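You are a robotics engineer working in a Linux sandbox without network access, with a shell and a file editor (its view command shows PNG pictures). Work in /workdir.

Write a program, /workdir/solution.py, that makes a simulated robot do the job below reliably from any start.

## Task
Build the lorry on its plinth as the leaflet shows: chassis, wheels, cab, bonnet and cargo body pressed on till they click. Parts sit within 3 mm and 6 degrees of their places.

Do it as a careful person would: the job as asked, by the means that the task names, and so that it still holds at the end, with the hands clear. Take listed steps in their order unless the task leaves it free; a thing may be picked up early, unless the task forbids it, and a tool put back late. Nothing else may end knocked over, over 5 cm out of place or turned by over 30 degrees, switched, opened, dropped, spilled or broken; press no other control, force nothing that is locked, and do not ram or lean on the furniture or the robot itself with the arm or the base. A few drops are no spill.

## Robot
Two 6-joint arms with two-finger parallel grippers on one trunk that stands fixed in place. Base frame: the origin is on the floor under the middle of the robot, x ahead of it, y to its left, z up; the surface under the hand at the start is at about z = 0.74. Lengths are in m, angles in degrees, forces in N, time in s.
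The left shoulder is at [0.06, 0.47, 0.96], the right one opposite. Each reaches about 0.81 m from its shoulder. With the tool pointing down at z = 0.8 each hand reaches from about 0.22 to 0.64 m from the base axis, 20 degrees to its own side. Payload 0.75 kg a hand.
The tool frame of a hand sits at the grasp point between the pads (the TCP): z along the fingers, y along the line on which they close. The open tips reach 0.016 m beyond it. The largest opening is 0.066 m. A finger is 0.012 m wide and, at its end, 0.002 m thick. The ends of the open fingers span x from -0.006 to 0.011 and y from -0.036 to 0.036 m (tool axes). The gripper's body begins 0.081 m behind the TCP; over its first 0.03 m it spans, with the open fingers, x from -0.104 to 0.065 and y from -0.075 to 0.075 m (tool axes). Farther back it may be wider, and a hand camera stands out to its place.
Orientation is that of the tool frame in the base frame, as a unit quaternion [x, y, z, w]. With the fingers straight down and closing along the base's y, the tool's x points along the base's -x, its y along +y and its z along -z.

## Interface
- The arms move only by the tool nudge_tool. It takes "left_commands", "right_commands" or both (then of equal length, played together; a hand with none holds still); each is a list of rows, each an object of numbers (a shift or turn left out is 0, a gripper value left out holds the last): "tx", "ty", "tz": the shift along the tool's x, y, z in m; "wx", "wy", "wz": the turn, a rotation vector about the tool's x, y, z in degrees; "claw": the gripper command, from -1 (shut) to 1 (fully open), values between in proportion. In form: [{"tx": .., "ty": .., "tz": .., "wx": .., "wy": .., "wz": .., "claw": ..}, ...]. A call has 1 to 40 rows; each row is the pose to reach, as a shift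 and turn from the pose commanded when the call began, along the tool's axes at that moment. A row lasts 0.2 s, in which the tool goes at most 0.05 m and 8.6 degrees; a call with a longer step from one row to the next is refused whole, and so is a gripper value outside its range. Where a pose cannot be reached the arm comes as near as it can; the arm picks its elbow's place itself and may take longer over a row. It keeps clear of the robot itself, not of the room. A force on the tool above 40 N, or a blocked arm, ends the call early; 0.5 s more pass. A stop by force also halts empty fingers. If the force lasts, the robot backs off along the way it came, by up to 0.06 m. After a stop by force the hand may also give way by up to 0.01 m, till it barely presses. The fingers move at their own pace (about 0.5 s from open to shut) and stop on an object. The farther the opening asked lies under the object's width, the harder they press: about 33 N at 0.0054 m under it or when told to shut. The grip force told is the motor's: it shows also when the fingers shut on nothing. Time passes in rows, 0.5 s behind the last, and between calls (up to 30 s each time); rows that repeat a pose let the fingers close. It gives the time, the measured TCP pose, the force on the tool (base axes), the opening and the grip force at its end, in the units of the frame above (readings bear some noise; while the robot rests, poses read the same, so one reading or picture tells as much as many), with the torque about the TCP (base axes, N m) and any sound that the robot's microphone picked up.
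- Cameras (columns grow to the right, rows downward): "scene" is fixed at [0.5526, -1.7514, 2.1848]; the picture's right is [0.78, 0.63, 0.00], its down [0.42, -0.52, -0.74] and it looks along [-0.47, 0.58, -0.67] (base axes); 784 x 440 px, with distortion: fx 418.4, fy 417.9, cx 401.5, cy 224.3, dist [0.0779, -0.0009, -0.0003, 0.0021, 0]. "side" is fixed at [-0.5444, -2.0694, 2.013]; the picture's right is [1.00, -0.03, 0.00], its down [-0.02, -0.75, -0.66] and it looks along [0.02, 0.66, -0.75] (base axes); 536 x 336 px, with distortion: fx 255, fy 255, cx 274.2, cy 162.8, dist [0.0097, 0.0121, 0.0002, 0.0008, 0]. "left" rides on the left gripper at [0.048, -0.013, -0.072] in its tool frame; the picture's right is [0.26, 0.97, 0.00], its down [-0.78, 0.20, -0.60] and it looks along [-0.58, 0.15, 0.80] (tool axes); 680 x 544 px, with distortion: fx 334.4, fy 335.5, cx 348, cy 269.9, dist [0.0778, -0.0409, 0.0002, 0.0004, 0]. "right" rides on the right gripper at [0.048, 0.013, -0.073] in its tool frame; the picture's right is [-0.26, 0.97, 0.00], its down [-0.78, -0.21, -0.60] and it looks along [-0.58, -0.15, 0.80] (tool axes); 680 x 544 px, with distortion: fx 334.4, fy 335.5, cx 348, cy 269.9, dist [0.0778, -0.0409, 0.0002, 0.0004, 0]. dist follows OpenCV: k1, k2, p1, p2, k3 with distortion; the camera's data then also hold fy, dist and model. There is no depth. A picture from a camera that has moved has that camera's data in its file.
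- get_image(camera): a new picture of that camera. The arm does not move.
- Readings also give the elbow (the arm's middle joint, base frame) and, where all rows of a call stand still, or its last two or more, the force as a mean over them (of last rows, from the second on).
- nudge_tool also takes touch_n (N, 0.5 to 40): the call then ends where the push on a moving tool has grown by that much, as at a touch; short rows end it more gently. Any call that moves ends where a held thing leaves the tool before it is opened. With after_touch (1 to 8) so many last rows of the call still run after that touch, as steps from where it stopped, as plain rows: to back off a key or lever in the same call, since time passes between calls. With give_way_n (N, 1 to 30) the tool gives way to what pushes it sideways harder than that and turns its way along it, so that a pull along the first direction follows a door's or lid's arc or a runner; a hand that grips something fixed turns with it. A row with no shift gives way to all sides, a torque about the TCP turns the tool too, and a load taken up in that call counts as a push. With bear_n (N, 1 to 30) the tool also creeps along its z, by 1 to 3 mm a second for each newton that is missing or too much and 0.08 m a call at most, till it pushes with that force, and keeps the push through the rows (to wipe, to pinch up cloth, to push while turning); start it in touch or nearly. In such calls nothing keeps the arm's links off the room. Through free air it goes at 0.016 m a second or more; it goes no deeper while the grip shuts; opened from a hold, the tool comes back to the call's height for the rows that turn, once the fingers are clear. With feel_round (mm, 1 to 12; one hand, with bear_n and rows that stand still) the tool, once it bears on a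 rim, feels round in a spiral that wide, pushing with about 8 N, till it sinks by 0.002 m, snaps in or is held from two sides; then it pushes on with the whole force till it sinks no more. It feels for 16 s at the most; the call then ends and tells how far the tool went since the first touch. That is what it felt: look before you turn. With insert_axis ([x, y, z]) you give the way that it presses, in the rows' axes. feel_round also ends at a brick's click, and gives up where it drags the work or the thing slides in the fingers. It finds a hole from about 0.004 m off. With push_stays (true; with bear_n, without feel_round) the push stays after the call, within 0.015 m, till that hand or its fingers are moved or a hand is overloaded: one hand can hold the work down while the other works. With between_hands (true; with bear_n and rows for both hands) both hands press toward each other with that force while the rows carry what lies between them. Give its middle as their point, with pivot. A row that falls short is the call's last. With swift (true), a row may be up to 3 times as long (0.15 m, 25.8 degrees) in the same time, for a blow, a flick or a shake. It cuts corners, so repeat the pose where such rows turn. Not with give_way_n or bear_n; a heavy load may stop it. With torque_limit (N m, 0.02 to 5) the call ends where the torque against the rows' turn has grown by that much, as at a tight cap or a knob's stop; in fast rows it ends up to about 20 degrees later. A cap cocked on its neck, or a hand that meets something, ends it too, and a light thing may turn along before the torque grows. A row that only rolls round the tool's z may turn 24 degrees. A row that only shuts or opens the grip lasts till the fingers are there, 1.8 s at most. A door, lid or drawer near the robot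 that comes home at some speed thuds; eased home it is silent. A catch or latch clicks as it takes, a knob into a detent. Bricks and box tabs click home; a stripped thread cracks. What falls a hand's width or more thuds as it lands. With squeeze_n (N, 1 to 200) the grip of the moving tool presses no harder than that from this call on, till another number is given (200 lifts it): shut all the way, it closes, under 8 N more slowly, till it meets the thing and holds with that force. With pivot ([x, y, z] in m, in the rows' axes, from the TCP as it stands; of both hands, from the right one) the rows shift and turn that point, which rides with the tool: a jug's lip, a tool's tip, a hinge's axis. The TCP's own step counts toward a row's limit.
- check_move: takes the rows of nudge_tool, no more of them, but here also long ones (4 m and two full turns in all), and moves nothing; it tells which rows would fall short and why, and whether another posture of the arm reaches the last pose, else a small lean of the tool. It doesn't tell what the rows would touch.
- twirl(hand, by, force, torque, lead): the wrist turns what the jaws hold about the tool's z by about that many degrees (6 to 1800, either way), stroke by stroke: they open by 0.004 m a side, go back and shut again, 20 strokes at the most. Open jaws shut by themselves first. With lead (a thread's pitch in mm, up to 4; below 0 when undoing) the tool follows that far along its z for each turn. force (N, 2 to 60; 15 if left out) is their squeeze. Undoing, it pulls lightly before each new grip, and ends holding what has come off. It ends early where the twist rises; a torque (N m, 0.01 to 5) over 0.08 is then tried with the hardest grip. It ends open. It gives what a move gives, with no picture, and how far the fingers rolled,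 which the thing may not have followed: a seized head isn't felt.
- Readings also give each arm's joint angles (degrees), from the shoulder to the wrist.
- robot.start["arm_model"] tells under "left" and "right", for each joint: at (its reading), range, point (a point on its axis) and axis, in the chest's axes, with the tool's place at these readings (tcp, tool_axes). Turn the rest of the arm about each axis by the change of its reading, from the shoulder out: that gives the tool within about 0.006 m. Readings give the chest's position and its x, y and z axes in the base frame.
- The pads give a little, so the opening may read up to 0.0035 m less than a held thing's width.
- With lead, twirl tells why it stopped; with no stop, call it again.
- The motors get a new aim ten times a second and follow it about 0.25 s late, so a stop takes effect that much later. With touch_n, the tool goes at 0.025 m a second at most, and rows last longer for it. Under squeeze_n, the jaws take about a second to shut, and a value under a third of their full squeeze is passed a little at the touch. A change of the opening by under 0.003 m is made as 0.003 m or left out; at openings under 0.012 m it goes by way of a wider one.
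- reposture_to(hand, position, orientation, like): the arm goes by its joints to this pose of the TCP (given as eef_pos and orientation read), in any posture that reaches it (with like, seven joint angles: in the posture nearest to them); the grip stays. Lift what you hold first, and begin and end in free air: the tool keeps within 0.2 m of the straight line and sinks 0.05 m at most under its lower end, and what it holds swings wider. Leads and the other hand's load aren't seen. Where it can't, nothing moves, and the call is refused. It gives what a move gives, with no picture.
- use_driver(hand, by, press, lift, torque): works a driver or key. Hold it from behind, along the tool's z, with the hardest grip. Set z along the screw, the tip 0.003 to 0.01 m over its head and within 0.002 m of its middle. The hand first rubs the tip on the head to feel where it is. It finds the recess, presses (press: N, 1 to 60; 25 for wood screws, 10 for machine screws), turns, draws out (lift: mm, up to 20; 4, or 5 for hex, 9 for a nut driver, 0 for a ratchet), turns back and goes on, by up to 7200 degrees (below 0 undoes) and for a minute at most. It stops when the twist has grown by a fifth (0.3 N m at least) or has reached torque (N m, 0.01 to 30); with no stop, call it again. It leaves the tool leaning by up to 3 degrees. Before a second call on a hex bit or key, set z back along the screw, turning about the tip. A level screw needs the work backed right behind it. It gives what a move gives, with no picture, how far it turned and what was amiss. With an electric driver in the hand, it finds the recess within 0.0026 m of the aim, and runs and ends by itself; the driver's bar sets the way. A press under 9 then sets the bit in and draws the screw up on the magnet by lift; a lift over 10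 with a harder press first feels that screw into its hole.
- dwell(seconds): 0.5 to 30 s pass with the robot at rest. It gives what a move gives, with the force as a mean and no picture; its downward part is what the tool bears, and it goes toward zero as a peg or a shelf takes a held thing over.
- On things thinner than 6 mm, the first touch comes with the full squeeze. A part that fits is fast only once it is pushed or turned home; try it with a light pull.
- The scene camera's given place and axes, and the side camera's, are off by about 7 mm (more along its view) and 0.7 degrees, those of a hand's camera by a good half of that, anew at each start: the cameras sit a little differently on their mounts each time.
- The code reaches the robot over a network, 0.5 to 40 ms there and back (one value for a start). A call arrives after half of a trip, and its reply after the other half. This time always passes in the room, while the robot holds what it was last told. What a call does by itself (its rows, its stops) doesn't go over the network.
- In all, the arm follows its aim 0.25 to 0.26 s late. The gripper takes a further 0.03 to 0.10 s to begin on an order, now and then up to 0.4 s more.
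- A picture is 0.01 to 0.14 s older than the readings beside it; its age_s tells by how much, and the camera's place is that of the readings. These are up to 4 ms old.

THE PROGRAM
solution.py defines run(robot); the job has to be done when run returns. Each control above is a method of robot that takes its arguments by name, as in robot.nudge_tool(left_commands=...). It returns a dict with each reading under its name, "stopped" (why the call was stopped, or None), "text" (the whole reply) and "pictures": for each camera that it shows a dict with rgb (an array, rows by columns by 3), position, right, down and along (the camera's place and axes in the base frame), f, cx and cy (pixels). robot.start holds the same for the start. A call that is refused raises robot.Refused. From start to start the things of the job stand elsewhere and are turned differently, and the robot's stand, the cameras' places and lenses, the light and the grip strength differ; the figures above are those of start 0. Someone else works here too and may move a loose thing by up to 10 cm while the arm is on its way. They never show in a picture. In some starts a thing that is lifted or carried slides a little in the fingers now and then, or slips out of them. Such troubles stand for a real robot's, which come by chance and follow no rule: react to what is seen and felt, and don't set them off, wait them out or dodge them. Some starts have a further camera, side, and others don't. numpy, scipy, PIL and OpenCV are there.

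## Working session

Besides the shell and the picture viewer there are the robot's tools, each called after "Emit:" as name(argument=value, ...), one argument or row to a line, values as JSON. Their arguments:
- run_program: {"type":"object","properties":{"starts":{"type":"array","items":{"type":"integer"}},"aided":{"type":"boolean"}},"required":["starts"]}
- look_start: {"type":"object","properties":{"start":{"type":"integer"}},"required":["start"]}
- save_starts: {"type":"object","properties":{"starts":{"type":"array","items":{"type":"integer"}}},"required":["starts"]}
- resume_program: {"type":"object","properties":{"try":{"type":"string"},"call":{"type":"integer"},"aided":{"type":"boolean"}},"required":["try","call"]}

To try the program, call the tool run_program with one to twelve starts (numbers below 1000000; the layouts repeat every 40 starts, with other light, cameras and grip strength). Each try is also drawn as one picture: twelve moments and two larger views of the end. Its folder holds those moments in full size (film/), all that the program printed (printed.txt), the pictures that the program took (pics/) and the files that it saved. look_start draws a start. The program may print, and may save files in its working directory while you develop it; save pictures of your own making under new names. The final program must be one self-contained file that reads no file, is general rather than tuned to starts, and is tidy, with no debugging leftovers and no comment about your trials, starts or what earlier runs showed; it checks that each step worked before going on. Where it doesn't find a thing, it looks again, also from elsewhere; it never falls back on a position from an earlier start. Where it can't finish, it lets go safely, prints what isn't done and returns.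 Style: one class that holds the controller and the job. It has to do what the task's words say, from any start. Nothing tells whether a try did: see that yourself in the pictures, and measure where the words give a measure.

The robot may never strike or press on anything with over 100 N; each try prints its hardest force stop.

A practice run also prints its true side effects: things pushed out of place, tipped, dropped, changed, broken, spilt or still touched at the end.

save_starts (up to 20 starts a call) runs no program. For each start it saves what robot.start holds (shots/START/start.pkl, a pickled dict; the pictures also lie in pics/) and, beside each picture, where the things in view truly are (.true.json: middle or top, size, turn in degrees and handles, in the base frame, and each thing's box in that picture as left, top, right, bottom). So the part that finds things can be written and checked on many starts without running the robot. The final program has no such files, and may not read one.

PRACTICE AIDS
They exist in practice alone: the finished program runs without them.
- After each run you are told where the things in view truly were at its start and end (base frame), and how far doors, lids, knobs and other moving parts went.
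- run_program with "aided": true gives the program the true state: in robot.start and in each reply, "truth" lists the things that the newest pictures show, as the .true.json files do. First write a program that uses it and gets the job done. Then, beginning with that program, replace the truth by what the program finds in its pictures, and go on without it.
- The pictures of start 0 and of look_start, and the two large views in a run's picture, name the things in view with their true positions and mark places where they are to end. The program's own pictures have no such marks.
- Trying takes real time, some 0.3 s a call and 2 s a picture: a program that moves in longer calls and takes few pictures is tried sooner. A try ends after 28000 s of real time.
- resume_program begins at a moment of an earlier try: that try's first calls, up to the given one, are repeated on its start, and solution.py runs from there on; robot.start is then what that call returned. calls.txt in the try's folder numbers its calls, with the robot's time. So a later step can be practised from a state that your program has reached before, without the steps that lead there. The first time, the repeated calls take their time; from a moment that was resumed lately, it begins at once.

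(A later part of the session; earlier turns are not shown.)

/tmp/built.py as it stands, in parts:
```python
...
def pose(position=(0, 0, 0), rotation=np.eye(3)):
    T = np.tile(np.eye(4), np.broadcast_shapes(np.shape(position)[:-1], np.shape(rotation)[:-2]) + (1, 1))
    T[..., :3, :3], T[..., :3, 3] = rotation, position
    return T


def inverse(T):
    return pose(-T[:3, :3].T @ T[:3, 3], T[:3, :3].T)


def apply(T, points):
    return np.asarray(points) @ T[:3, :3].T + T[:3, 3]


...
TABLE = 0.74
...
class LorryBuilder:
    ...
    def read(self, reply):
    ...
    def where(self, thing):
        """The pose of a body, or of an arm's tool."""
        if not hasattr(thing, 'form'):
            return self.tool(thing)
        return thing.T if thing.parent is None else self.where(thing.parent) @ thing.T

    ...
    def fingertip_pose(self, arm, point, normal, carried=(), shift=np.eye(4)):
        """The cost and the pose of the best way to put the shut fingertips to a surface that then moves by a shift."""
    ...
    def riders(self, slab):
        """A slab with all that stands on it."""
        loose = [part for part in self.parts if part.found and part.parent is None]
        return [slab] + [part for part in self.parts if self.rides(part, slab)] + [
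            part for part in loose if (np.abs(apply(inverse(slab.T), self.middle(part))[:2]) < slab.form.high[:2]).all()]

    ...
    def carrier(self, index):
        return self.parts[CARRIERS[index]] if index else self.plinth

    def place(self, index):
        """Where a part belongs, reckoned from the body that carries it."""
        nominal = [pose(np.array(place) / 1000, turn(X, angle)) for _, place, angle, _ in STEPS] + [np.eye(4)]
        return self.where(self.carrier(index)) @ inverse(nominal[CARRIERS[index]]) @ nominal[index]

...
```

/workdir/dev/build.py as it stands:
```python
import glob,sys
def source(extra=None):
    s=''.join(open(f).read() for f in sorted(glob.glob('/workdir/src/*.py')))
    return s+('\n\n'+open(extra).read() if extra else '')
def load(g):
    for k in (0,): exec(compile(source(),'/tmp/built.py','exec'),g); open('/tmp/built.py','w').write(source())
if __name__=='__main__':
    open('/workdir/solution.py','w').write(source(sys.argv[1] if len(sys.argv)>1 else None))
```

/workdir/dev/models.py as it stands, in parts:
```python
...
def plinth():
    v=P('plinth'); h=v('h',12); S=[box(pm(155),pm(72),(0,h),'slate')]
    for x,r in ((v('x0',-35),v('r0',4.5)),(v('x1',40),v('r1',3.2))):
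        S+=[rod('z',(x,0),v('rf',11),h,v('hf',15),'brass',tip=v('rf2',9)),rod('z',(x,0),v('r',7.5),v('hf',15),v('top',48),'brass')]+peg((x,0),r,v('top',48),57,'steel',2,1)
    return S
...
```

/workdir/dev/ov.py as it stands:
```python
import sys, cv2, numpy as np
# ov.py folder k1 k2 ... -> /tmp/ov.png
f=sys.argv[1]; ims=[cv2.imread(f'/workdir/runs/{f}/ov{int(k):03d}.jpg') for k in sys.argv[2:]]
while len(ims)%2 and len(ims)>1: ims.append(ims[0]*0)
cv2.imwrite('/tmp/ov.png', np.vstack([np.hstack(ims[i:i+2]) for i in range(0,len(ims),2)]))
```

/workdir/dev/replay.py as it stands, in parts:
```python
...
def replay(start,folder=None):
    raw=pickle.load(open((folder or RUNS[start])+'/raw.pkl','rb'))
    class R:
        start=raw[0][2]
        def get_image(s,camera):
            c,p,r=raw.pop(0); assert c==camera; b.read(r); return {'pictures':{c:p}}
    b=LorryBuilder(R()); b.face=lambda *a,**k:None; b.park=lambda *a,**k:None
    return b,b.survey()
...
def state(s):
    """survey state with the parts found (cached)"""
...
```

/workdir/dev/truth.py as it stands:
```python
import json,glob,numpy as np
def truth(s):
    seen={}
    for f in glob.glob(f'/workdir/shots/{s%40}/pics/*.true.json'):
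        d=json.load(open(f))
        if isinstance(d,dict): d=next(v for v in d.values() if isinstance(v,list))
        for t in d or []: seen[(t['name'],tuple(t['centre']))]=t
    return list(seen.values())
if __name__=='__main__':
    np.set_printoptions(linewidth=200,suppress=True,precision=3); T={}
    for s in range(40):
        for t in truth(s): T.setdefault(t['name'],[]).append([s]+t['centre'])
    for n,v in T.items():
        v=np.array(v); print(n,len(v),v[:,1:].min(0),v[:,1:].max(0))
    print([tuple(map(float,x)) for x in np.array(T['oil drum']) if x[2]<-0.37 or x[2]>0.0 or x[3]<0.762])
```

```bash
cd /workdir && ls runs/028_start66 | grep -v '^ov' | head -30; cat /tmp/q3.py; cat /tmp/q4.py; cat runs/028_start66/printed.txt | tail -5
```

```text
calls.pkl
calls.txt
film
film.png
log.txt
pics
printed.txt
servo.pkl
solution.py
views.pkl
import pickle,numpy as np,sys
np.set_printoptions(precision=1,suppress=True,linewidth=200)
from scipy.spatial.transform import Rotation as R
c=pickle.load(open(f'/workdir/runs/{sys.argv[1]}/calls.pkl','rb')); a,b=int(sys.argv[2]),int(sys.argv[3])
for n,name,k,r in c:
    if a<=n<=b:
        for h in ('left','right'):
            if h+'_commands' in k or name=='dwell' and h==sys.argv[4]:
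                print(n,name[:5],h[0],len(k.get(h+'_commands',[])),'t%.1f'%r['time'],np.array(r[h+'_eef_pos'])*1e3,R.from_quat(r[h+'_orientation']).as_matrix()[:,2]*100,'F',np.array(r[h+'_force']),'w%.1f'%(r[h+'_gripper_width']*1e3),r['stopped'] or '',*[l for l in r['text'].splitlines() if 'heard' in l])
import pickle,numpy as np,sys
np.set_printoptions(precision=1,suppress=True,linewidth=200)
from scipy.spatial.transform import Rotation as R
c=pickle.load(open(f'/workdir/runs/{sys.argv[1]}/calls.pkl','rb')); N=int(sys.argv[2])
for i,(n,name,k,r) in enumerate(c):
    if n==N:
      for h in ('left','right'):
        if h+'_commands' in k:
            p=c[i-1][3]; M=R.from_quat(p[h+'_orientation']).as_matrix()
            for j,row in enumerate(k[h+'_commands'][:int(sys.argv[3])]): print(j+1,(M@[row['tx'],row['ty'],row['tz']])*1e3,np.round([row['wx'],row['wy'],row['wz']]))
Not done: step 10 (steering), step 11 (seat), step 12 (seat), step 13 (windscreen), step 14 (roof), step 15 (tank), step 16 (cargo), step 17 (drum), step 18 (drum), step 19 (wheel), step 20 (tailgate)
```

```bash
cd /workdir && cat dev/replay.py | head -60; cat dev/dry.py | head -90; cat dev/py; cat src/d_arm.py | sed -n 1,175p
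```

```text
"""offline: rebuild the survey state from a run's raw.pkl"""
import pickle,glob,os,sys,time
sys.path.insert(0,'/workdir/dev')
import build; build.load(globals())
from truth import truth
np.set_printoptions(precision=2,suppress=True,linewidth=200)
RUNS={int(d.split('start')[1]):d for d in sorted(glob.glob('/workdir/runs/009_start*')+glob.glob('/workdir/runs/01[0-3]_start*')) if os.path.exists(d+'/raw.pkl')}
def replay(start,folder=None):
    raw=pickle.load(open((folder or RUNS[start])+'/raw.pkl','rb'))
    class R:
        start=raw[0][2]
        def get_image(s,camera):
            c,p,r=raw.pop(0); assert c==camera; b.read(r); return {'pictures':{c:p}}
    b=LorryBuilder(R()); b.face=lambda *a,**k:None; b.park=lambda *a,**k:None
    return b,b.survey()
def overlay(b,view,scale=1,only=None,crop=None):
    items,owners=b.scene(view)
    im=cv2.resize(np.clip(view.rgb,0,255).astype(np.uint8),None,fx=scale,fy=scale,interpolation=cv2.INTER_CUBIC)
    ch=[i for i,o in enumerate(owners) if o is not None and (only is None or any(o is x for x in only))]
    if ch:
        e=outline(view,items,ch,2.0)
        for u,v in (e.uv+.5)*scale-.5: cv2.circle(im,(int(round(u)),int(round(v))),0,(255,0,255),-1)
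    return im
def sheet(ims,cols,name):
    h=max(i.shape[0] for i in ims); w=max(i.shape[1] for i in ims)
    ims=[cv2.copyMakeBorder(i,0,h-i.shape[0],0,w-i.shape[1],0) for i in ims]
    ims+= [np.zeros_like(ims[0])]*(-len(ims)%cols)
    cv2.imwrite(name,np.vstack([np.hstack(ims[k:k+cols]) for k in range(0,len(ims),cols)])[...,::-1])
def crop(b,view,body,size=300,dots=True,pad=1.25):
    P=apply(inverse(b.camera(view))@b.where(body),np.vstack(body.form.corners)); uv=pixels(view,P); c=(uv.min(0)+uv.max(0))/2; h=np.ptp(uv,axis=0).max()/2*pad+4
    k=size/(2*h); M=np.array([[k,0,-k*(c[0]-h)],[0,k,-k*(c[1]-h)]]); im=cv2.warpAffine(view.rgb,M,(size,size),flags=cv2.INTER_CUBIC)
    im=(255*np.clip(im/255,0,1)**0.7).astype(np.uint8); items,owners=b.scene(view)
    if dots:
        e=outline(view,items,[i for i,o in enumerate(owners) if o is body],max(1.0,5/k))
        for u,v in e.uv@M[:,:2].T+M[:,2]: cv2.circle(im,(int(round(u)),int(round(v))),1,(255,0,255),-1)
    return im
def state(s):
    """survey state with the parts found (cached)"""
    f=f'/workdir/dev/cache/state{s}.pkl'; os.makedirs('/workdir/dev/cache',exist_ok=True)
    if not os.path.exists(f):
        b,views=replay(s); b.parts=[b.add_body(k) for k,*_ in STEPS]
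        for p,T in zip(b.parts,pickle.load(open(f'/tmp/found{s}.pkl','rb'))): p.T,p.found=T,True
        pickle.dump(dict(T=[x.T for x in b.bodies],cal=[a.calibration for a in b.arms],reply=b.reply),open(f,'wb'))
    d=pickle.load(open(f,'rb'))
    class R: start=d['reply']
    b=LorryBuilder(R())
    for k,T in zip(['left mat','right mat','plinth']+[x[0] for x in STEPS],d['T']): x=b.add_body(k); x.T,x.found=T,True
    b.mats,b.plinth,b.parts=b.bodies[:2],b.bodies[2],b.bodies[3:]
    for a,c in zip(b.arms,d['cal']): a.calibration=np.r_[c,np.zeros(24-len(c))]
    for _,T in b.furniture: T[:2,3]=b.mats[0].T[:2,3]
    return b
"""dry run of the job code on the kinematic fake (no vision): python3 dev/dry.py start..."""
exec(open('/workdir/dev/replay.py').read()); exec(open('/workdir/dev/harness.py').read())
from fake import Fake
os.chdir("/tmp"); exec(os.environ.get("PRE",""))
for s in map(int,sys.argv[1:]):
    a=state(s); f=Fake(globals(),s); f.Refused=KeyError; f.held={}; t0=time.time()
    b=Dev(f); b.write=b.robot.log=(lambda t:None if t.startswith('  #') or any(w in t for w in(': before',': crept','  creep',': result','shoved')) else print(t[:150],flush=True))
    for k in('bodies','mats','plinth','parts','covariance','table','furniture'): setattr(b,k,getattr(a,k))
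    for x,y in zip(b.arms,a.arms): x.calibration=y.calibration; b.park(x)
    for p in b.bodies: p.sure=True; p.score=0.6; p.slid=False
    b.observe=lambda *a,**k:None; b.survey=lambda:[setattr(x,"home",x.T) for x in b.bodies]
    seize,release,creep,open_to=b.clasp,b.release,b.creep,b.open_to
    def sz(body,g): f.held[g.arm.name]=g.width-.001; return seize(body,g)
    def rl(arm,*a): f.held[arm.name]=0; return release(arm,*a)
    def cr(arm,T,*a): creep(arm,T,*a); b.settle(arm,T,1e-4)
    b.creep=cr; b.find_slab=lambda slab,*a:setattr(slab,"sure",True)
    def ps(arm,way,point,forces): b.snaps+=forces is not BRACE_FORCES
    def loc(body): body.sure=body.found=True
    b.clasp,b.release,b.push,b.locate=sz,rl,ps,loc; b.seated=lambda i,*a:b.parts[i].parent is not None
    b.build(); print('START',s,'cpu %.0f'%(time.time()-t0),'sim %.0f'%f.t,'calls',f.calls)
#!/bin/sh
cd /workdir/dev; OMP_NUM_THREADS=1 PYTHONPATH=/workdir/dev:$PYTHONPATH python3 "$@"


# ---------------------------------------------------------------- the arm (side 1 is the left one; degrees)

TABLE = 0.74
UPPER_ARM, FOREARM, HAND, CRANK = 0.30594, 0.3, 0.1997, 11.31
JOINT_LOW, JOINT_HIGH = np.array([-100, -95, 22, -140, 9, -170]), np.array([120, 68, 165, 140, 122, 170])
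JOINT_ZERO = np.array([0, 0.09, -0.11, 0, 0.04, -0.06])
FULL_OPENING = 0.066
PINCH_POINT = np.array([0.0036, 0, 0.012])
TIP_CORNERS = np.array([[x, y, 0.0157] for x in (-0.0014, 0.0086) for y in (-0.002, 0.002)])
# How far each joint gives under load, in degrees per N m.
COMPLIANCE = np.array([0.39, 0.145, 0.18, 0.8, 0.32, 4.5])
# The share of its aim's lead that a joint makes up in one call while it sticks.
CREEPING = np.array([0.045, 0.025, 0.08, 0.06, 0.06, 0.06])


def about(axis, degrees):
    """Turns about a unit axis by any array of angles."""
    K, angles = np.cross(np.eye(3), axis), np.radians(degrees)[..., None, None]
    return np.eye(3) + np.sin(angles) * K + (1 - np.cos(angles)) * (K @ K)


def forward(side, q):
    """The tool pose for one or many sets of joint angles, with each joint's axis and a point on it."""
    q = np.asarray(q, float)
    waist = about(Z, -side * q[..., 0])
    fore = waist @ about(Y, q[..., 1] + q[..., 2])
    rolled = fore @ about(Z, -side * q[..., 3])
    tool = np.tile(np.eye(4), q.shape[:-1] + (1, 1))
    tool[..., :3, :3] = rolled @ about(Y, q[..., 4]) @ about(Z, -side * q[..., 5])
    shoulder = np.zeros(q.shape[:-1] + (3,)) + [0.06, 0.47 * side, 0.96]
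    elbow = shoulder + (waist @ about(Y, q[..., 1] + CRANK))[..., 2] * UPPER_ARM
    wrist = elbow + fore[..., 2] * FOREARM
    tool[..., :3, 3] = wrist + tool[..., :3, 2] * HAND
    axes = [-side * waist[..., 2], waist[..., 1], waist[..., 1], -side * fore[..., 2], rolled[..., 1], -side * tool[..., :3, 2]]
    return Record(tool=tool, axes=np.stack(axes, -2), points=np.stack([shoulder, shoulder, elbow, wrist, wrist, wrist], -2))


def joints_for(side, T):
    """Joint angles for one or many tool poses; out of reach, the elbow comes out straight."""
    wrist = T[..., :3, 3] - T[..., :3, 2] * HAND - [0.06, 0.47 * side, 0.96]
    cosine = ((wrist ** 2).sum(-1) - UPPER_ARM ** 2 - FOREARM ** 2) / (2 * UPPER_ARM * FOREARM)
    bend = np.arccos(np.clip(cosine, -1, 1))
    waist = np.degrees(np.arctan2(wrist[..., 1], wrist[..., 0]))
    lift = np.degrees(np.arctan2(np.hypot(wrist[..., 0], wrist[..., 1]), wrist[..., 2])
                      - np.arctan2(FOREARM * np.sin(bend), UPPER_ARM + FOREARM * np.cos(bend)))
    M = np.swapaxes(about(Z, waist) @ about(Y, lift + np.degrees(bend)), -1, -2) @ T[..., :3, :3]
    roll, pitch, spin = np.degrees([np.arctan2(M[..., 1, 2], M[..., 0, 2]), np.arccos(np.clip(M[..., 2, 2], -1, 1)),
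                                    np.arctan2(M[..., 2, 1], -M[..., 2, 0])])
    return np.stack([-side * waist, lift - CRANK, np.degrees(bend) + CRANK, -side * roll, pitch, -side * spin], -1)


def point_rates(side, q, point):
    """How far a point in the tool's axes moves, and how far the tool turns, for a degree of each joint."""
    chain = forward(side, q)
    return np.radians(np.c_[np.cross(chain.axes, apply(chain.tool, point) - chain.points), chain.axes].T)


def fused(side, T, angles):
    """The joint angles that best fit a rounded tool pose and rounded joint readings."""
    q = joints_for(side, T)
    rates = point_rates(side, q, np.zeros(3)) * np.repeat([1000, 50], 3)[:, None]
    return q + np.linalg.solve(rates.T @ rates + np.eye(6), np.clip(angles - q, -0.3, 0.3))


def joint_room(q):
    return np.minimum(q - JOINT_LOW, JOINT_HIGH - q).min(-1)


def gravity_load(side, q):
    """The weight of the arm as a torque on each joint, per unit of the tool's reach."""
    chain = forward(side, q)
    masses = np.stack([chain.points[..., 2, :], chain.points[..., 3, :], chain.tool[..., :3, 3]], -2)
    carried = np.array([[0, 0, 0], [1.5, 1.2, 0.6], [0, 1.2, 0.6], [0, 0, 3], [0, 0, 3], [0, 0, 0]])
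    levers = carried @ masses - carried.sum(1)[:, None] * chain.points
    return (np.cross(levers, -Z) * chain.axes).sum(-1)


def give(side, q, force, point):
    """How far the joints give when a point in the tool's axes pushes with a force."""
    chain = forward(side, q)
    levers = (chain.tool @ np.r_[point, 1])[..., None, :3] - chain.points
    return (np.cross(levers, force) * chain.axes).sum(-1) * COMPLIANCE


def downward_turns():
    """Tool orientations of all spins that lean by up to 50 degrees from straight down."""
    leans = [turn(Z, heading) @ turn(Y, 180 - lean) for lean in range(0, 51, 10) for heading in range(0, 360, 20 if lean else 360)]
    return (np.array(leans)[:, None] @ about(Z, np.arange(0, 360, 22.5))).reshape(-1, 3, 3)


def offering_poses():
    """Tool poses in the air between the arms, in which one hand may hold a part out to the other."""
    turns = [Rotation.align_vectors([way], [Z])[0].as_matrix() for way in DIRECTIONS[DIRECTIONS[:, 2] < 0.2]]
    turns = (np.array(turns)[:, None] @ about(Z, np.arange(0, 360, 22.5))).reshape(-1, 3, 3)
    places = [(x, y, z) for x in (0.3, 0.36, 0.42) for y in (-0.12, -0.06, 0, 0.08, 0.18) for z in (0.86, 0.92, 0.98)]
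    return pose(np.array(places)[:, None], turns).reshape(-1, 4, 4)


def shortlist(tools, costs, count):
    """The indices of the cheapest few tool poses that differ clearly from each other."""
    kept, left = [], np.argsort(costs)[:np.isfinite(costs).sum()]
    while len(left) and len(kept) < count:
        kept.append(left[0])
        left = left[np.linalg.norm((tools[left] - tools[left[0]]) * [1, 1, 1, 50], axis=(1, 2)) > 0.5]
    return np.array(kept, int)


def opening_for(width, play):
    return float(np.clip(width + 2 * play, 0.013, FULL_OPENING))


def camera_mount(side):
    u, _, v = np.linalg.svd(np.array([[0.257 * side, 0.9665, 0], [-0.775, 0.206 * side, -0.597], [-0.577, 0.153 * side, 0.802]]).T)
    return pose((0.0477, -0.0125 * side, -0.0725), u @ v)


def finger_solids():
    """One finger, with y counted outward from its tip's inner face."""
    cuts = [((-1.4, 8.6), (-0.1, 1.9), 15.7), ((-19.1, 17.9), (5, 23.3), -32), ((-26, 24.5), (6.5, 26), -41),
            ((-27, 27.5), (7, 26.5), -48), ((-24, 23), (7.5, 26.5), -55), ((-24, 23), (7.5, 26.5), -78)]
    rings = [box(x, y, (z, z), 'finger')[0] for x, y, z in cuts]
    return [(a, b, 'finger') for a, b in zip(rings, rings[1:])]


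def hand_solids():
    """Rail, motor, housing, camera and wrist."""
    return [box((-27, 25), span(78), (-101, -77), 'finger'), box((-40, 20), span(22), (-135, -101), 'finger'),
            box((-112, -40), span(23), (-138, -95), 'finger'), box((36, 68), span(26), (-93, -77), 'finger'),
            box((50, 68), span(26), (-77, -62), 'finger'), box(span(38), span(38), (-215, -135), 'finger')]


def skin(solids, spacing):
    """Points all over the faces of four-sided solids, in metres."""
    points = []
    for a, b, _ in solids:
        sizes = [max(np.linalg.norm(r[j] - r[0]) for r in (a, b)) for j in (1, 3)] + [np.linalg.norm(b[0] - a[0])]
        grid = np.stack(np.meshgrid(*[np.linspace(0, 1, int(size / spacing) + 2) for size in sizes]), -1).reshape(-1, 3)
        u, v, w = grid[(grid % 1 == 0).any(1)].T[..., None]
        low, high = (r[0] + u * (r[1] - r[0]) + v * (r[3] - r[0]) for r in (a, b))
        points.append(low + w * (high - low))
    points = np.vstack(points) / 1000
    return points[cKDTree(points).indices]


def clearance(items, poses, points, radii, limit):
    """For balls that take each of many poses, the least gap to the (shape, pose) items, up to limit."""
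    least, count = np.full(len(poses), limit), -(-len(points) // 40)
    picks = np.resize(np.arange(len(points)), (count, min(40, len(points))))
    points, radii = points[picks], np.broadcast_to(radii, len(points))[picks]
    middles = (points.min(1) + points.max(1)) / 2
    reaches = (np.linalg.norm(points - middles[:, None], axis=2) + radii).max(1)[:, None] + limit
    for form, T in items:
        relative = inverse(T) @ poses
        local = middles @ np.swapaxes(relative[:, :3, :3], 1, 2) + relative[:, None, :3, 3]
        k, group = np.nonzero(((local + reaches > form.low) & (local - reaches < form.high)).all(2) & (least[:, None] > -0.01))
        if not len(k):
            continue
        local = (points[group] @ np.swapaxes(relative[k, :3, :3], 1, 2) + relative[k, None, :3, 3]).reshape(-1, 3)
        k, radius = np.repeat(k, picks.shape[1]), radii[group].ravel()
        near = ((local > form.low - limit - radii.max()) & (local < form.high + limit + radii.max())).all(1)
        k, radius, local = k[near], radius[near], local[near]
        for planes, low, high in zip(form.planes, form.lows, form.highs) if len(k) else ():
            near = ((local > low - limit - radius.max()) & (local < high + limit + radius.max())).all(1)
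            np.minimum.at(least, k[near], (local[near] @ planes[:, :3].T - planes[:, 3]).max(1) - radius[near])
    return least


def sights_along(along, distance):
    """Ways to look at a point, each a direction, a distance and a cost, that come near the one that is wanted."""
    along = unit(along)
    leaning = [turn(axis, lean) @ along for axis in (X, Y, X + Y, X - Y) for lean in (-30, -15, 15, 30)]
    return [(direction, distance * scale, (1 - direction @ along) * 2500 + abs(scale - 1) * 300)
            for direction in leaning + [along] for scale in (1, 0.8, 1.25, 1.6)]
```

```bash
cd /workdir && cat > dev/pushtest.py <<'E'
exec(open('/workdir/dev/replay.py').read())
for s in (11,6):
    b=state(s); b.plinth.home=b.plinth.T
    for i,p in enumerate(b.parts):
        T=b.place(i); p.parent=b.carrier(i); p.T=inverse(b.where(p.parent))@T
    print(s,'home',b.plinth.T[:3,3],'mat',b.mats[0].T[:3,3],b.mats[1].T[:3,3])
    for x in (0.38,0.40,0.42):
      for dy in (-0.01,0.02):
        b.plinth.T=pose((x,b.plinth.home[1,3]+dy,TABLE))
        out=[]
        for y in (0,0.03,-0.03):
            for arm in b.arms:
                c,T=b.fingertip_pose(arm,apply(b.plinth.T,(-0.155,y,0.006)),-X,b.riders(b.plinth),pose(X*0.1))
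                out.append('%s%.1f %s'%(arm.name[0],c,np.round(T[:3,2],1) if np.isfinite(c) else ''))
        print(x,dy,' | '.join(out))
E
dev/py pushtest.py
```

```text
11 home [0.55 0.06 0.74] mat [0.56 0.33 0.74] [ 0.56 -0.23  0.74]
0.38 -0.01 linf  | rinf  | linf  | rinf  | linf  | rinf 
0.38 0.02 linf  | rinf  | linf  | rinf  | linf  | rinf 
0.4 -0.01 linf  | rinf  | linf  | rinf  | linf  | rinf 
0.4 0.02 linf  | rinf  | linf  | rinf  | linf  | rinf 
0.42 -0.01 linf  | rinf  | linf  | rinf  | linf  | rinf 
0.42 0.02 linf  | rinf  | linf  | rinf  | linf  | rinf 
6 home [0.47 0.07 0.74] mat [0.46 0.33 0.74] [ 0.45 -0.23  0.74]
0.38 -0.01 linf  | rinf  | linf  | rinf  | linf  | rinf 
0.38 0.02 linf  | rinf  | linf  | rinf  | linf  | rinf 
0.4 -0.01 linf  | rinf  | linf  | rinf  | linf  | rinf 
0.4 0.02 linf  | rinf  | linf  | rinf  | linf  | rinf 
0.42 -0.01 linf  | rinf  | linf  | rinf  | linf  | rinf 
0.42 0.02 linf  | rinf  | linf  | rinf  | linf  | rinf 
```

```bash
cd /workdir && awk '/10 seat: plan/{f=1} f{print} /11 seat: plan/{exit}' runs/028_start51/log.txt | grep -vE "^  #" | cut -c1-230 | head -70; grep -E "heard" runs/028_start51/log.txt | cut -c1-150
```

```text
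 1527 10 seat: plan left 8.1 regrasp True hands 0 [12.6  0.  49.4] [  -0.  -172.5   -0. ]
  look [191] tool [ 0.1  1.5 -1.9] plinth [ 0.  0. -0.] left:0.45/594 plin:0.47/194 seat:0.55/238 seat:0.36/73 tank:0.62/155
  look [192] tool [ 0.2  0.3 -0.2] plinth [ 0.  0. -0.] left:0.42/441 seat:0.57/283 tank:0.57/59
  look [193] tool [ 0.2  0.2 -0.3] plinth [ 0.  0. -0.] left:0.42/400 seat:0.57/307
  look [194] tool [0.2 0.1 1.1] plinth [-0.2  0.2  0. ] hand [-0.4 -0.3  1.   0.1  1.  -0. ] left:0.70/170 plin:0.48/786 whee:0.33/92 bonn:0.45/112 seat:0.56/299
  creep e0 n13 (left/aside/press) 3.9/1.0/0 3.7/0.8/0 3.0/0.6/0 2.5/0.7/0 2.4/0.6/0 1.3/0.6/0 1.2/0.6/0 1.1/0.5/1 -0.3/0.2/0 -0.8/0.4/0 -0.8/0.5/1 -0.8/0.6/2 -0.9/0.7/2
  look [195] tool [-0.4 -0.1  0.2] plinth [ 0.   0.1 -0. ] left:0.70/200 plin:0.48/1802 whee:0.43/136 cab:0.42/681 stee:0.18/168 seat:0.62/233
 1576 10 seat: plan left 4.3 regrasp False hands 0 [-5.7 -0.  46.3] [170.4   0.   57.9]
  look [196] tool [-0.1 -1.1 -1.8] plinth [-0.1 -0.4  0. ] left:0.60/182 plin:0.47/474 chas:0.38/126 whee:0.38/126 seat:0.58/232
  look [197] tool [ 0.2  0.1 -0.1] plinth [ 0.  -0.2  0. ] left:0.63/182 plin:0.45/471 chas:0.40/93 whee:0.40/93 seat:0.64/264
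  look [198] tool [-0.2 -0.1 -0.3] plinth [ 0.  -0.2  0. ] left:0.65/188 plin:0.46/471 chas:0.44/68 whee:0.44/68 seat:0.68/208
  look [199] tool [-1.7  0.6  1.2] plinth [ 0.2  0.7 -0.1] hand [-0.3 -0.3  0.7  0.1 -0.3  0.1] left:0.48/176 righ:0.49/198 plin:0.58/1696 stee:0.31/127 seat:0.57/189 roof:0.49/197 carg:0.56/215 drum:0.66/161 drum:0.63/124
  look [200, 201] tool [-0.2 -0.1  0. ] plinth [-0.   0.1 -0. ] hand [ 0.5 -0.1 -1.   0.5  0.4 -0.1] left:0.57/283 righ:0.43/190 plin:0.57/4036 stee:0.33/266 seat:0.54/443 roof:0.44/197 carg:0.62/387 drum:0.65/161
  look [202, 203] tool [-0.  -0.2  0.1] plinth [-0. -0. -0.] hand [ 0.  -0.  -0.1 -0.   0.  -0.1] left:0.56/277 righ:0.43/191 plin:0.57/4058 stee:0.34/275 seat:0.55/427 roof:0.45/196 carg:0.63/374 drum:0.66/162
 1620 10 seat: before [ 1.  -0.2 66.9] [-0.2  0.2  0. ]
        truth: est-true rel. plinth [-0.4  0.  -0.1] tilt 1 (plinth [-1.4  4.   0.3])
  creep e43 n44 (left/aside/press) 45.1/1.3/-0 42.6/0.9/0 42.2/0.7/0 41.8/1.1/0 40.3/1.1/2 38.1/1.1/3 31.5/0.4/0 29.7/1.7/0 24.6/0.2/0 20.4/1.1/0 16.9/1.2/0 13.1/0.7/0 9.5/0.9/0 3.7/0.0/0 -1.2/0.9/0
 1655 10 seat: search seat from 0.42 [0. 0. 0.] [0. 0. 0.]
  look [204, 205] tool [-0.4 -0.8  0.7] plinth [-0.  -0.1  0. ] hand [-0.2 -0.1  0.5 -0.3 -0.3  0.2] left:0.58/235 righ:0.41/194 plin:0.55/4350 stee:0.33/332 seat:0.43/261 roof:0.47/111 tank:0.47/44 carg:0.59/392 drum:0.59/179
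 1655 10 seat: crept [ 0.3  0.9 17.4] [-0.1  0.7 -0.7]
        truth: est-true rel. plinth [ 0.1  0.1 -0.6] tilt 1 (plinth [-1.4  3.9  0.4])
  creep e9 n17 (left/aside/press) 16.7/1.4/0 16.6/1.1/1 16.4/0.2/1 16.3/0.2/3 16.3/0.2/4 16.2/0.4/4 16.2/0.4/5 16.2/0.4/6 16.2/0.4/6 16.1/0.4/7 16.1/0.4/7 16.1/0.4/7 16.2/0.3/7 16.2/0.4/7 16.2/0.4/7 16.1/0.5/8 16.1/0.5/8
 1672 10 seat: search seat from 0.41 [0. 0. 0.] [0. 0. 0.]
  look [206, 207] tool [-0.1 -0.4  0.1] plinth [ 0.  -0.1  0. ] hand [ 0.  -0.1  0.  -0.1 -0.  -0.1] left:0.58/232 righ:0.42/192 plin:0.55/4361 stee:0.32/334 seat:0.41/259 roof:0.46/110 tank:0.46/44 carg:0.60/390 drum:0.58/174
 1672 10 seat: crept [ 0.2  0.6 16.4] [-0.2  0.5 -0.2]
        truth: est-true rel. plinth [-0.2  0.8 -0.6] tilt 1 (plinth [-1.4  3.8  0.4])
 1678 10 seat: search seat from 0.43 [0. 0. 0.] [0. 0. 0.]
  look [208, 209] tool [-0.3 -0.   0.2] plinth [-0.  0. -0.] hand [-0.2  0.2  0.4  0.2 -0.2  0.2] left:0.58/232 righ:0.43/190 plin:0.55/4363 stee:0.31/334 seat:0.43/259 roof:0.47/113 tank:0.45/44 carg:0.60/388 drum:0.60/175
  look [210, 211] tool [-0.3  0.1 -0.1] plinth [ 0. -0.  0.] hand [ 0.  -0.  -0.1 -0.   0.  -0. ] left:0.58/230 righ:0.42/186 plin:0.55/4364 stee:0.31/331 seat:0.43/253 roof:0.49/124 tank:0.45/44 carg:0.60/386 drum:0.57/178
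 1687 10 seat: before [ 0.7  0.5 15.6] [-0.3 -0.   0.5]
        truth: est-true rel. plinth [ 0.1  0.7 -1.4] tilt 1 (plinth [-1.4  3.8  0.4])
  creep e9 n17 (left/aside/press) 15.2/0.7/0 15.2/0.7/1 15.2/0.7/0 15.3/0.7/0 15.3/0.7/1 15.3/0.7/2 15.2/0.7/2 15.2/0.7/3 15.2/0.8/3 15.1/0.8/3 15.2/1.0/3 15.1/1.2/3 15.2/1.2/2 15.2/1.1/2 15.2/1.1/1 15.2/1.1/1 15.3/1.1/0
 1707 10 seat: search seat from 0.45 [0. 0. 0.] [0. 0. 0.]
  look [212, 213] tool [-0.3 -0.5  0.3] plinth [ 0.1 -0.1  0. ] hand [-0.  -0.1 -0.  -0.1  0.1 -0.1] left:0.58/228 righ:0.44/184 plin:0.56/4372 stee:0.30/334 seat:0.45/250 roof:0.47/132 tank:0.46/44 carg:0.61/382 drum:0.58/195
 1707 10 seat: crept [ 1.   0.4 15. ] [-0.5 -0.7  0.8]
        truth: est-true rel. plinth [ 0.2 -0.3 -1. ] tilt 1 (plinth [-1.3  4.7  0.4])
 1713 10 seat: search seat from 0.43 [0. 0. 0.] [0. 0. 0.]
  look [214, 215] tool [-0.8 -0.1  0.3] plinth [-0.  0.  0.] hand [ 0.2 -0.  -0.3 -0.1  0.2 -0. ] left:0.59/267 righ:0.43/184 plin:0.56/4383 stee:0.30/335 seat:0.43/254 roof:0.48/139 tank:0.46/44 carg:0.61/379 drum:0.59/194
  look [216, 217] tool [-0.2 -0.1 -0.2] plinth [ 0. -0.  0.] hand [ 0.  -0.  -0.  -0.  -0.  -0.1] left:0.58/228 righ:0.44/190 plin:0.56/4369 stee:0.31/331 seat:0.42/248 roof:0.49/111 tank:0.46/43 carg:0.60/387 drum:0.59/170
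 1722 10 seat: before [-0.4  0.5 15.2] [-0.3  0.1  0.3]
        truth: est-true rel. plinth [ 0.  -0.3 -0.8] tilt 1 (plinth [-1.3  4.7  0.4])
  creep e9 n17 (left/aside/press) 14.9/1.0/0 14.8/0.9/-0 14.8/0.8/-0 14.9/0.7/1 14.8/0.7/3 14.8/0.8/2 14.9/0.3/2 14.8/0.3/3 14.8/0.3/3 14.8/0.4/4 14.9/0.5/4 14.9/0.7/5 14.9/0.8/5 14.8/0.7/4 14.6/0.5/4 14.7/0.5/5 14.7/0.5/6
 1742 10 seat: search seat from 0.42 [0. 0. 0.] [0. 0. 0.]
  look [218, 219] tool [-0.2 -0.2 -0.1] plinth [ 0.3 -0.3  0. ] hand [ 0.  -0.  -0.  -0.1 -0.  -0.1] left:0.59/227 righ:0.44/190 plin:0.55/4378 stee:0.30/332 seat:0.43/249 roof:0.47/117 tank:0.46/44 carg:0.60/388 drum:0.60/172
 1742 10 seat: crept [-0.2  0.5 14.9] [-0.6 -0.1  0.4]
        truth: est-true rel. plinth [ 0.2 -0.2 -0. ] tilt 1 (plinth [-1.1  4.4  0.4])
 1748 10 seat: search seat from 0.43 [0. 0. 0.] [0. 0. 0.]
  look [220, 221] tool [-0.4 -0.1  0.3] plinth [-0. -0. -0.] hand [ 0.  -0.1 -0.  -0.1  0.  -0.1] left:0.59/224 righ:0.43/190 plin:0.55/4374 stee:0.31/331 seat:0.43/247 roof:0.47/117 tank:0.46/43 carg:0.61/388 drum:0.58/172
  look [222, 223] tool [ 0.4 -0.1  0.1] plinth [ 0.  0. -0.] hand [ 0.  -0.   0.  -0.  -0.1 -0.1] left:0.56/218 righ:0.45/197 plin:0.42/4378 chas:0.44/3865 cab:0.27/1622 stee:0.17/325 seat:0.37/228 roof:0.50/98 tank:0.46/43 carg:0
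 1757 10 seat: before [-0.4 -2.2 11. ] [-0.4  0.4 -0.3]
        truth: est-true rel. plinth [ 0.2  0.  -0.9] tilt 1 (plinth [-1.1  4.4  0.5])
 1760 10 seat: SETBACK RuntimeError('the seat does not go down') 
    at attempt><lambda>>fit>insert>lower>fail
  look [224] tool [ 0.7 -0.5 -1.4] plinth [-0.3 -1.3 -0.1] hand [ 0.  -0.  -0.2 -0.1  0.1 -0.1] left:0.65/146 plin:0.52/515 chas:0.39/120 whee:0.39/120 seat:0.66/189
  creep e0 n15 (left/aside/press) 3.0/1.8/0 2.4/2.9/-0 1.9/2.8/0 1.2/2.0/0 1.1/1.7/0 0.5/0.9/-0 0.3/0.8/0 0.2/0.6/0 -0.0/0.4/1 -0.3/0.3/3 -0.5/0.8/2 -0.9/1.2/3 -0.9/1.1/3 -0.9/1.1/3 -0.9/1.1/3
  look [225] tool [ 0.  -0.4 -0.2] plinth [-0.1 -0.   0. ] left:0.64/165 plin:0.51/494 chas:0.38/123 whee:0.38/123 seat:0.56/235
 1809 10 seat: plan left 4.7 regrasp False hands 0 [-1.4  0.  50. ] [  0. 135.   0.]
  look [226] tool [-0.8  0.7 -0.9] plinth [ 0.  0. -0.] left:0.61/135 plin:0.49/1833 whee:0.36/214 whee:0.41/54 stee:0.23/48 seat:0.47/302 wind:0.37/41
  look [227] tool [ 0.1 -0.1 -0.1] plinth [-0.1  0.  -0. ] left:0.63/135 plin:0.48/1890 whee:0.37/244 whee:0.42/469 whee:0.35/67 stee:0.27/57 seat:0.46/335 wind:0.39/44
  look [228] tool [0.2 0.2 0.2] plinth [-0.1  0.  -0. ] left:0.64/132 plin:0.48/1717 whee:0.39/256 whee:0.44/326 whee:0.27/82 stee:0.32/44 seat:0.42/345
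  look [229] tool [2.4 0.4 1.2] plinth [1.  1.  0.3] hand [ 0.3  0.2 -0.3  0.2 -0.8 -1.2] left:0.64/109 righ:0.47/132 plin:0.70/446 seat:0.48/344 wind:0.54/70 roof:0.56/163 tank:0.51/138 drum:0.59/138
  look [230, 231] tool [ 0.5  0.  -0. ] plinth [-0.4  0.1 -0. ] hand [ 0.1 -0.1 -0.  -0.5 -0.4 -0.4] left:0.55/350 righ:0.53/225 plin:0.57/2941 whee:0.44/282 stee:0.32/178 seat:0.50/652 seat:0.34/55 wind:0.59/69 roof:0.54/163 tank
  look [232, 233] tool [ 0.2  0.3 -0. ] plinth [-0.  0.  0.] hand [ 0.   0.  -0.  -0.  -0.1 -0.1] left:0.55/332 righ:0.53/231 plin:0.57/2950 whee:0.43/282 stee:0.31/180 seat:0.49/680 seat:0.33/55 wind:0.62/79 roof:0.54/166 tank:0.
 1852 10 seat: before [ 1.6  0.2 66.7] [-0.1 -0.1 -0. ]
        truth: est-true rel. plinth [ 0.2  0.2 -0.2] tilt 0 (plinth [-1.1  4.2  0.5])
  creep e43 n33 (left/aside/press) 46.0/0.4/0 41.0/0.4/0 37.1/0.1/0 35.0/1.8/1 32.5/0.7/1 31.2/1.4/3 26.3/1.0/0 22.7/0.7/0 21.1/1.2/0 17.6/0.4/0 14.0/1.0/0 10.4/0.6/0 5.7/0.3/0 3.7/0.4/2 1.2/0.6/1 0.1/0.4/1 -2.4/0.1/0
 1879 10 seat: search seat from 0.31 [0. 0. 0.] [0. 0. 0.]
  look [234, 235] tool [0.7 0.8 1. ] plinth [0.2 0.  0. ] hand [ 0.1 -0.  -0.  -0.1 -0.1  0.1] left:0.52/263 righ:0.52/251 plin:0.54/3383 whee:0.42/281 stee:0.29/345 seat:0.31/306 seat:0.31/55 wind:0.63/59 roof:0.51/142 tank:0.49/
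 1879 10 seat: crept [ 1.2  1.3 16.3] [ 0.4  0.1 -0.5]
        truth: est-true rel. plinth [-0.2  0.1 -0.6] tilt 1 (plinth [-0.9  4.3  0.5])
  #194 nudge_ l n3 [4.6 1.2 4.2] F[ 4.  -2.3 19.2] w39.2 g29 heard: snap
  #274 nudge_ l n3 [ 9.4  2.5 -5.7] F[-2.6 20.5  2.8] w50.5 g30 heard: snap
  #354 nudge_ l n3 [12.8  1.4 -1. ] F[-5.3 24.6  8.8] w50.5 g29 heard: snap
  #440 nudge_ r n3 [ 4.1 -7.1  3.9] F[  3.1 -21.7   9.7] w51.8 g29 heard: snap
  #568 nudge_ r n5 [ 33.9 -38.   -9.3] F[-0.8 -4.5  1.2] w50.8 g29 heard: snap
  #787 nudge_ l n3 [-0.3 -3.   4.8] F[ 4.  -2.9 20.6] w0.0 g22 heard: snap
  #934 nudge_ l n3 [2.5 0.6 5.4] F[-0.6  2.5 26.7] w45.6 g29 heard: snap
  #1214 nudge_ l n3 [ 0.2  0.1 -0.3] F[-0.6  2.  -0.2] w25.0 g30 heard: pop
  #1530 nudge_ l n10 [  2.5  -5.  -41.8] F[-1.2  0.5 -0.6] w0.0 g23 heard: pop
  #2181 nudge_ l n3 [-5.8 -4.5  6.6] F[ 6.2 -4.9 19.1] w0.0 g22 heard: snap
  #2602 nudge_ l n31 [145.6   8.8  13.7] F[-12.   -0.4  -1.9] w60.0 g0 heard: pop
  #2753 nudge_ l n3 [10.9 -8.4 16.3] F[-0.9 13.6  3.1] w0.0 g22 heard: snap
```

```bash
cd /workdir && python3 /tmp/q3.py 028_start51 1155 1220 left | cut -c1-150 | awk 'NR<8 || NR%3==0 || NR>48'; python3 dev/ov.py 028_start51 206 207 222 223
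```

```text
1155 nudge l 1 t1697.3 [395.8  62.8 868.5] [ 57.7  -2.4 -81.6] F [-7.1 11.7  9.3] w24.8 
1156 nudge l 1 t1698.1 [395.8  62.7 868.4] [ 57.7  -2.4 -81.6] F [-6.5 11.   9.8] w24.8 
1157 nudge l 1 t1698.8 [395.8  62.7 868.4] [ 57.7  -2.4 -81.6] F [-6.8 10.8 10.3] w24.8 
1158 nudge l 1 t1699.5 [395.8  62.6 868.4] [ 57.9  -2.4 -81.5] F [-7.5 11.3 11.1] w24.8 
1159 nudge l 1 t1700.3 [395.8  62.6 868.3] [ 57.9  -2.4 -81.5] F [-7.9 11.7 11.5] w24.8 
1160 nudge l 1 t1701.0 [395.8  62.6 868.3] [ 58.1  -2.5 -81.3] F [-5.7  8.  13.5] w24.8 
1161 nudge l 1 t1701.7 [395.9  62.7 868.2] [ 58.4  -2.6 -81.1] F [-5.8  7.3 15.5] w24.8 
1163 nudge l 1 t1703.2 [395.8  62.8 868.2] [ 58.6  -2.6 -81. ] F [-3.8  5.6 12.8] w24.8 
1166 nudge l 1 t1705.4 [395.8  62.9 868.3] [ 58.6  -2.6 -81. ] F [-1.9  3.6 11.2] w25.0 
1171 nudge l 3 t1711.9 [395.4  62.8 868.9] [ 58.6  -3.  -81. ] F [-0.1  1.5  2.9] w25.0 
1176 nudge l 3 t1718.6 [395.1  62.6 868.3] [ 57.2  -2.7 -82. ] F [-7.7  9.2  9. ] w24.8 
1179 dwell l 0 t1721.9 [395.1  62.6 868.3] [ 57.2  -2.5 -82. ] F [-5.9  7.7  3.8] w24.8 
1184 nudge l 3 t1727.0 [395.3  62.5 868.3] [ 57.2  -2.4 -82. ] F [-9.  11.3  5. ] w24.8 
1187 nudge l 1 t1729.7 [395.2  61.4 867.9] [ 57.2  -2.6 -82. ] F [-11.7  12.9  16. ] w24.8 
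1190 nudge l 1 t1731.9 [395.2  61.6 867.8] [ 57.4  -2.5 -81.9] F [-12.1  12.5  16.8] w24.8 
1193 nudge l 1 t1734.1 [395.6  62.2 867.8] [ 57.6  -2.7 -81.7] F [-12.8  15.3  19. ] w24.8 
1196 nudge l 1 t1736.3 [395.6  61.9 867.9] [ 57.4  -2.8 -81.9] F [-15.8  17.8  16.6] w24.8 
1199 nudge l 1 t1738.5 [395.6  61.8 867.8] [ 57.6  -3.  -81.7] F [-12.2  13.6  20.5] w24.8 
1202 nudge l 1 t1740.7 [395.6  62.2 867.6] [ 57.6  -2.7 -81.7] F [-13.   14.8  18.7] w24.8 
1207 nudge l 3 t1747.0 [395.2  62.3 868.1] [ 57.2  -2.9 -82. ] F [-5.6  4.3  3.8] w24.8 
1212 nudge l 3 t1753.5 [394.9  62.1 862.5] [ 56.5  -1.8 -82.5] F [-2.   4.5 -2.1] w25.0 
1213 nudge l 3 t1754.6 [394.9  62.3 863.2] [ 57.1  -1.4 -82.1] F [-1.6  3.2 -0.4] w25.0 
1214 nudge l 3 t1755.8 [395.4  59.7 864.1] [ 56.9  -3.  -82.2] F [-0.6  2.  -0.2] w25.0  heard: pop
1215 dwell l 0 t1756.8 [395.5  59.7 864.2] [ 56.9  -3.  -82.2] F [-0.4  1.5 -1.1] w25.0 
1218 nudge l 3 t1759.2 [395.9  59.6 865.6] [ 57.6  -2.6 -81.7] F [-0.2  1.4 -0.6] w25.0 
1219 nudge l 3 t1760.3 [394.7  61.7 865.8] [ 57.6  -1.8 -81.7] F [-0.7  1.5 -0.4] w25.0 
1220 nudge l 1 t1761.1 [394.6  61.4 865.8] [ 57.6  -1.8 -81.7] F [-0.9  1.5 -0.1] w25.0 
```

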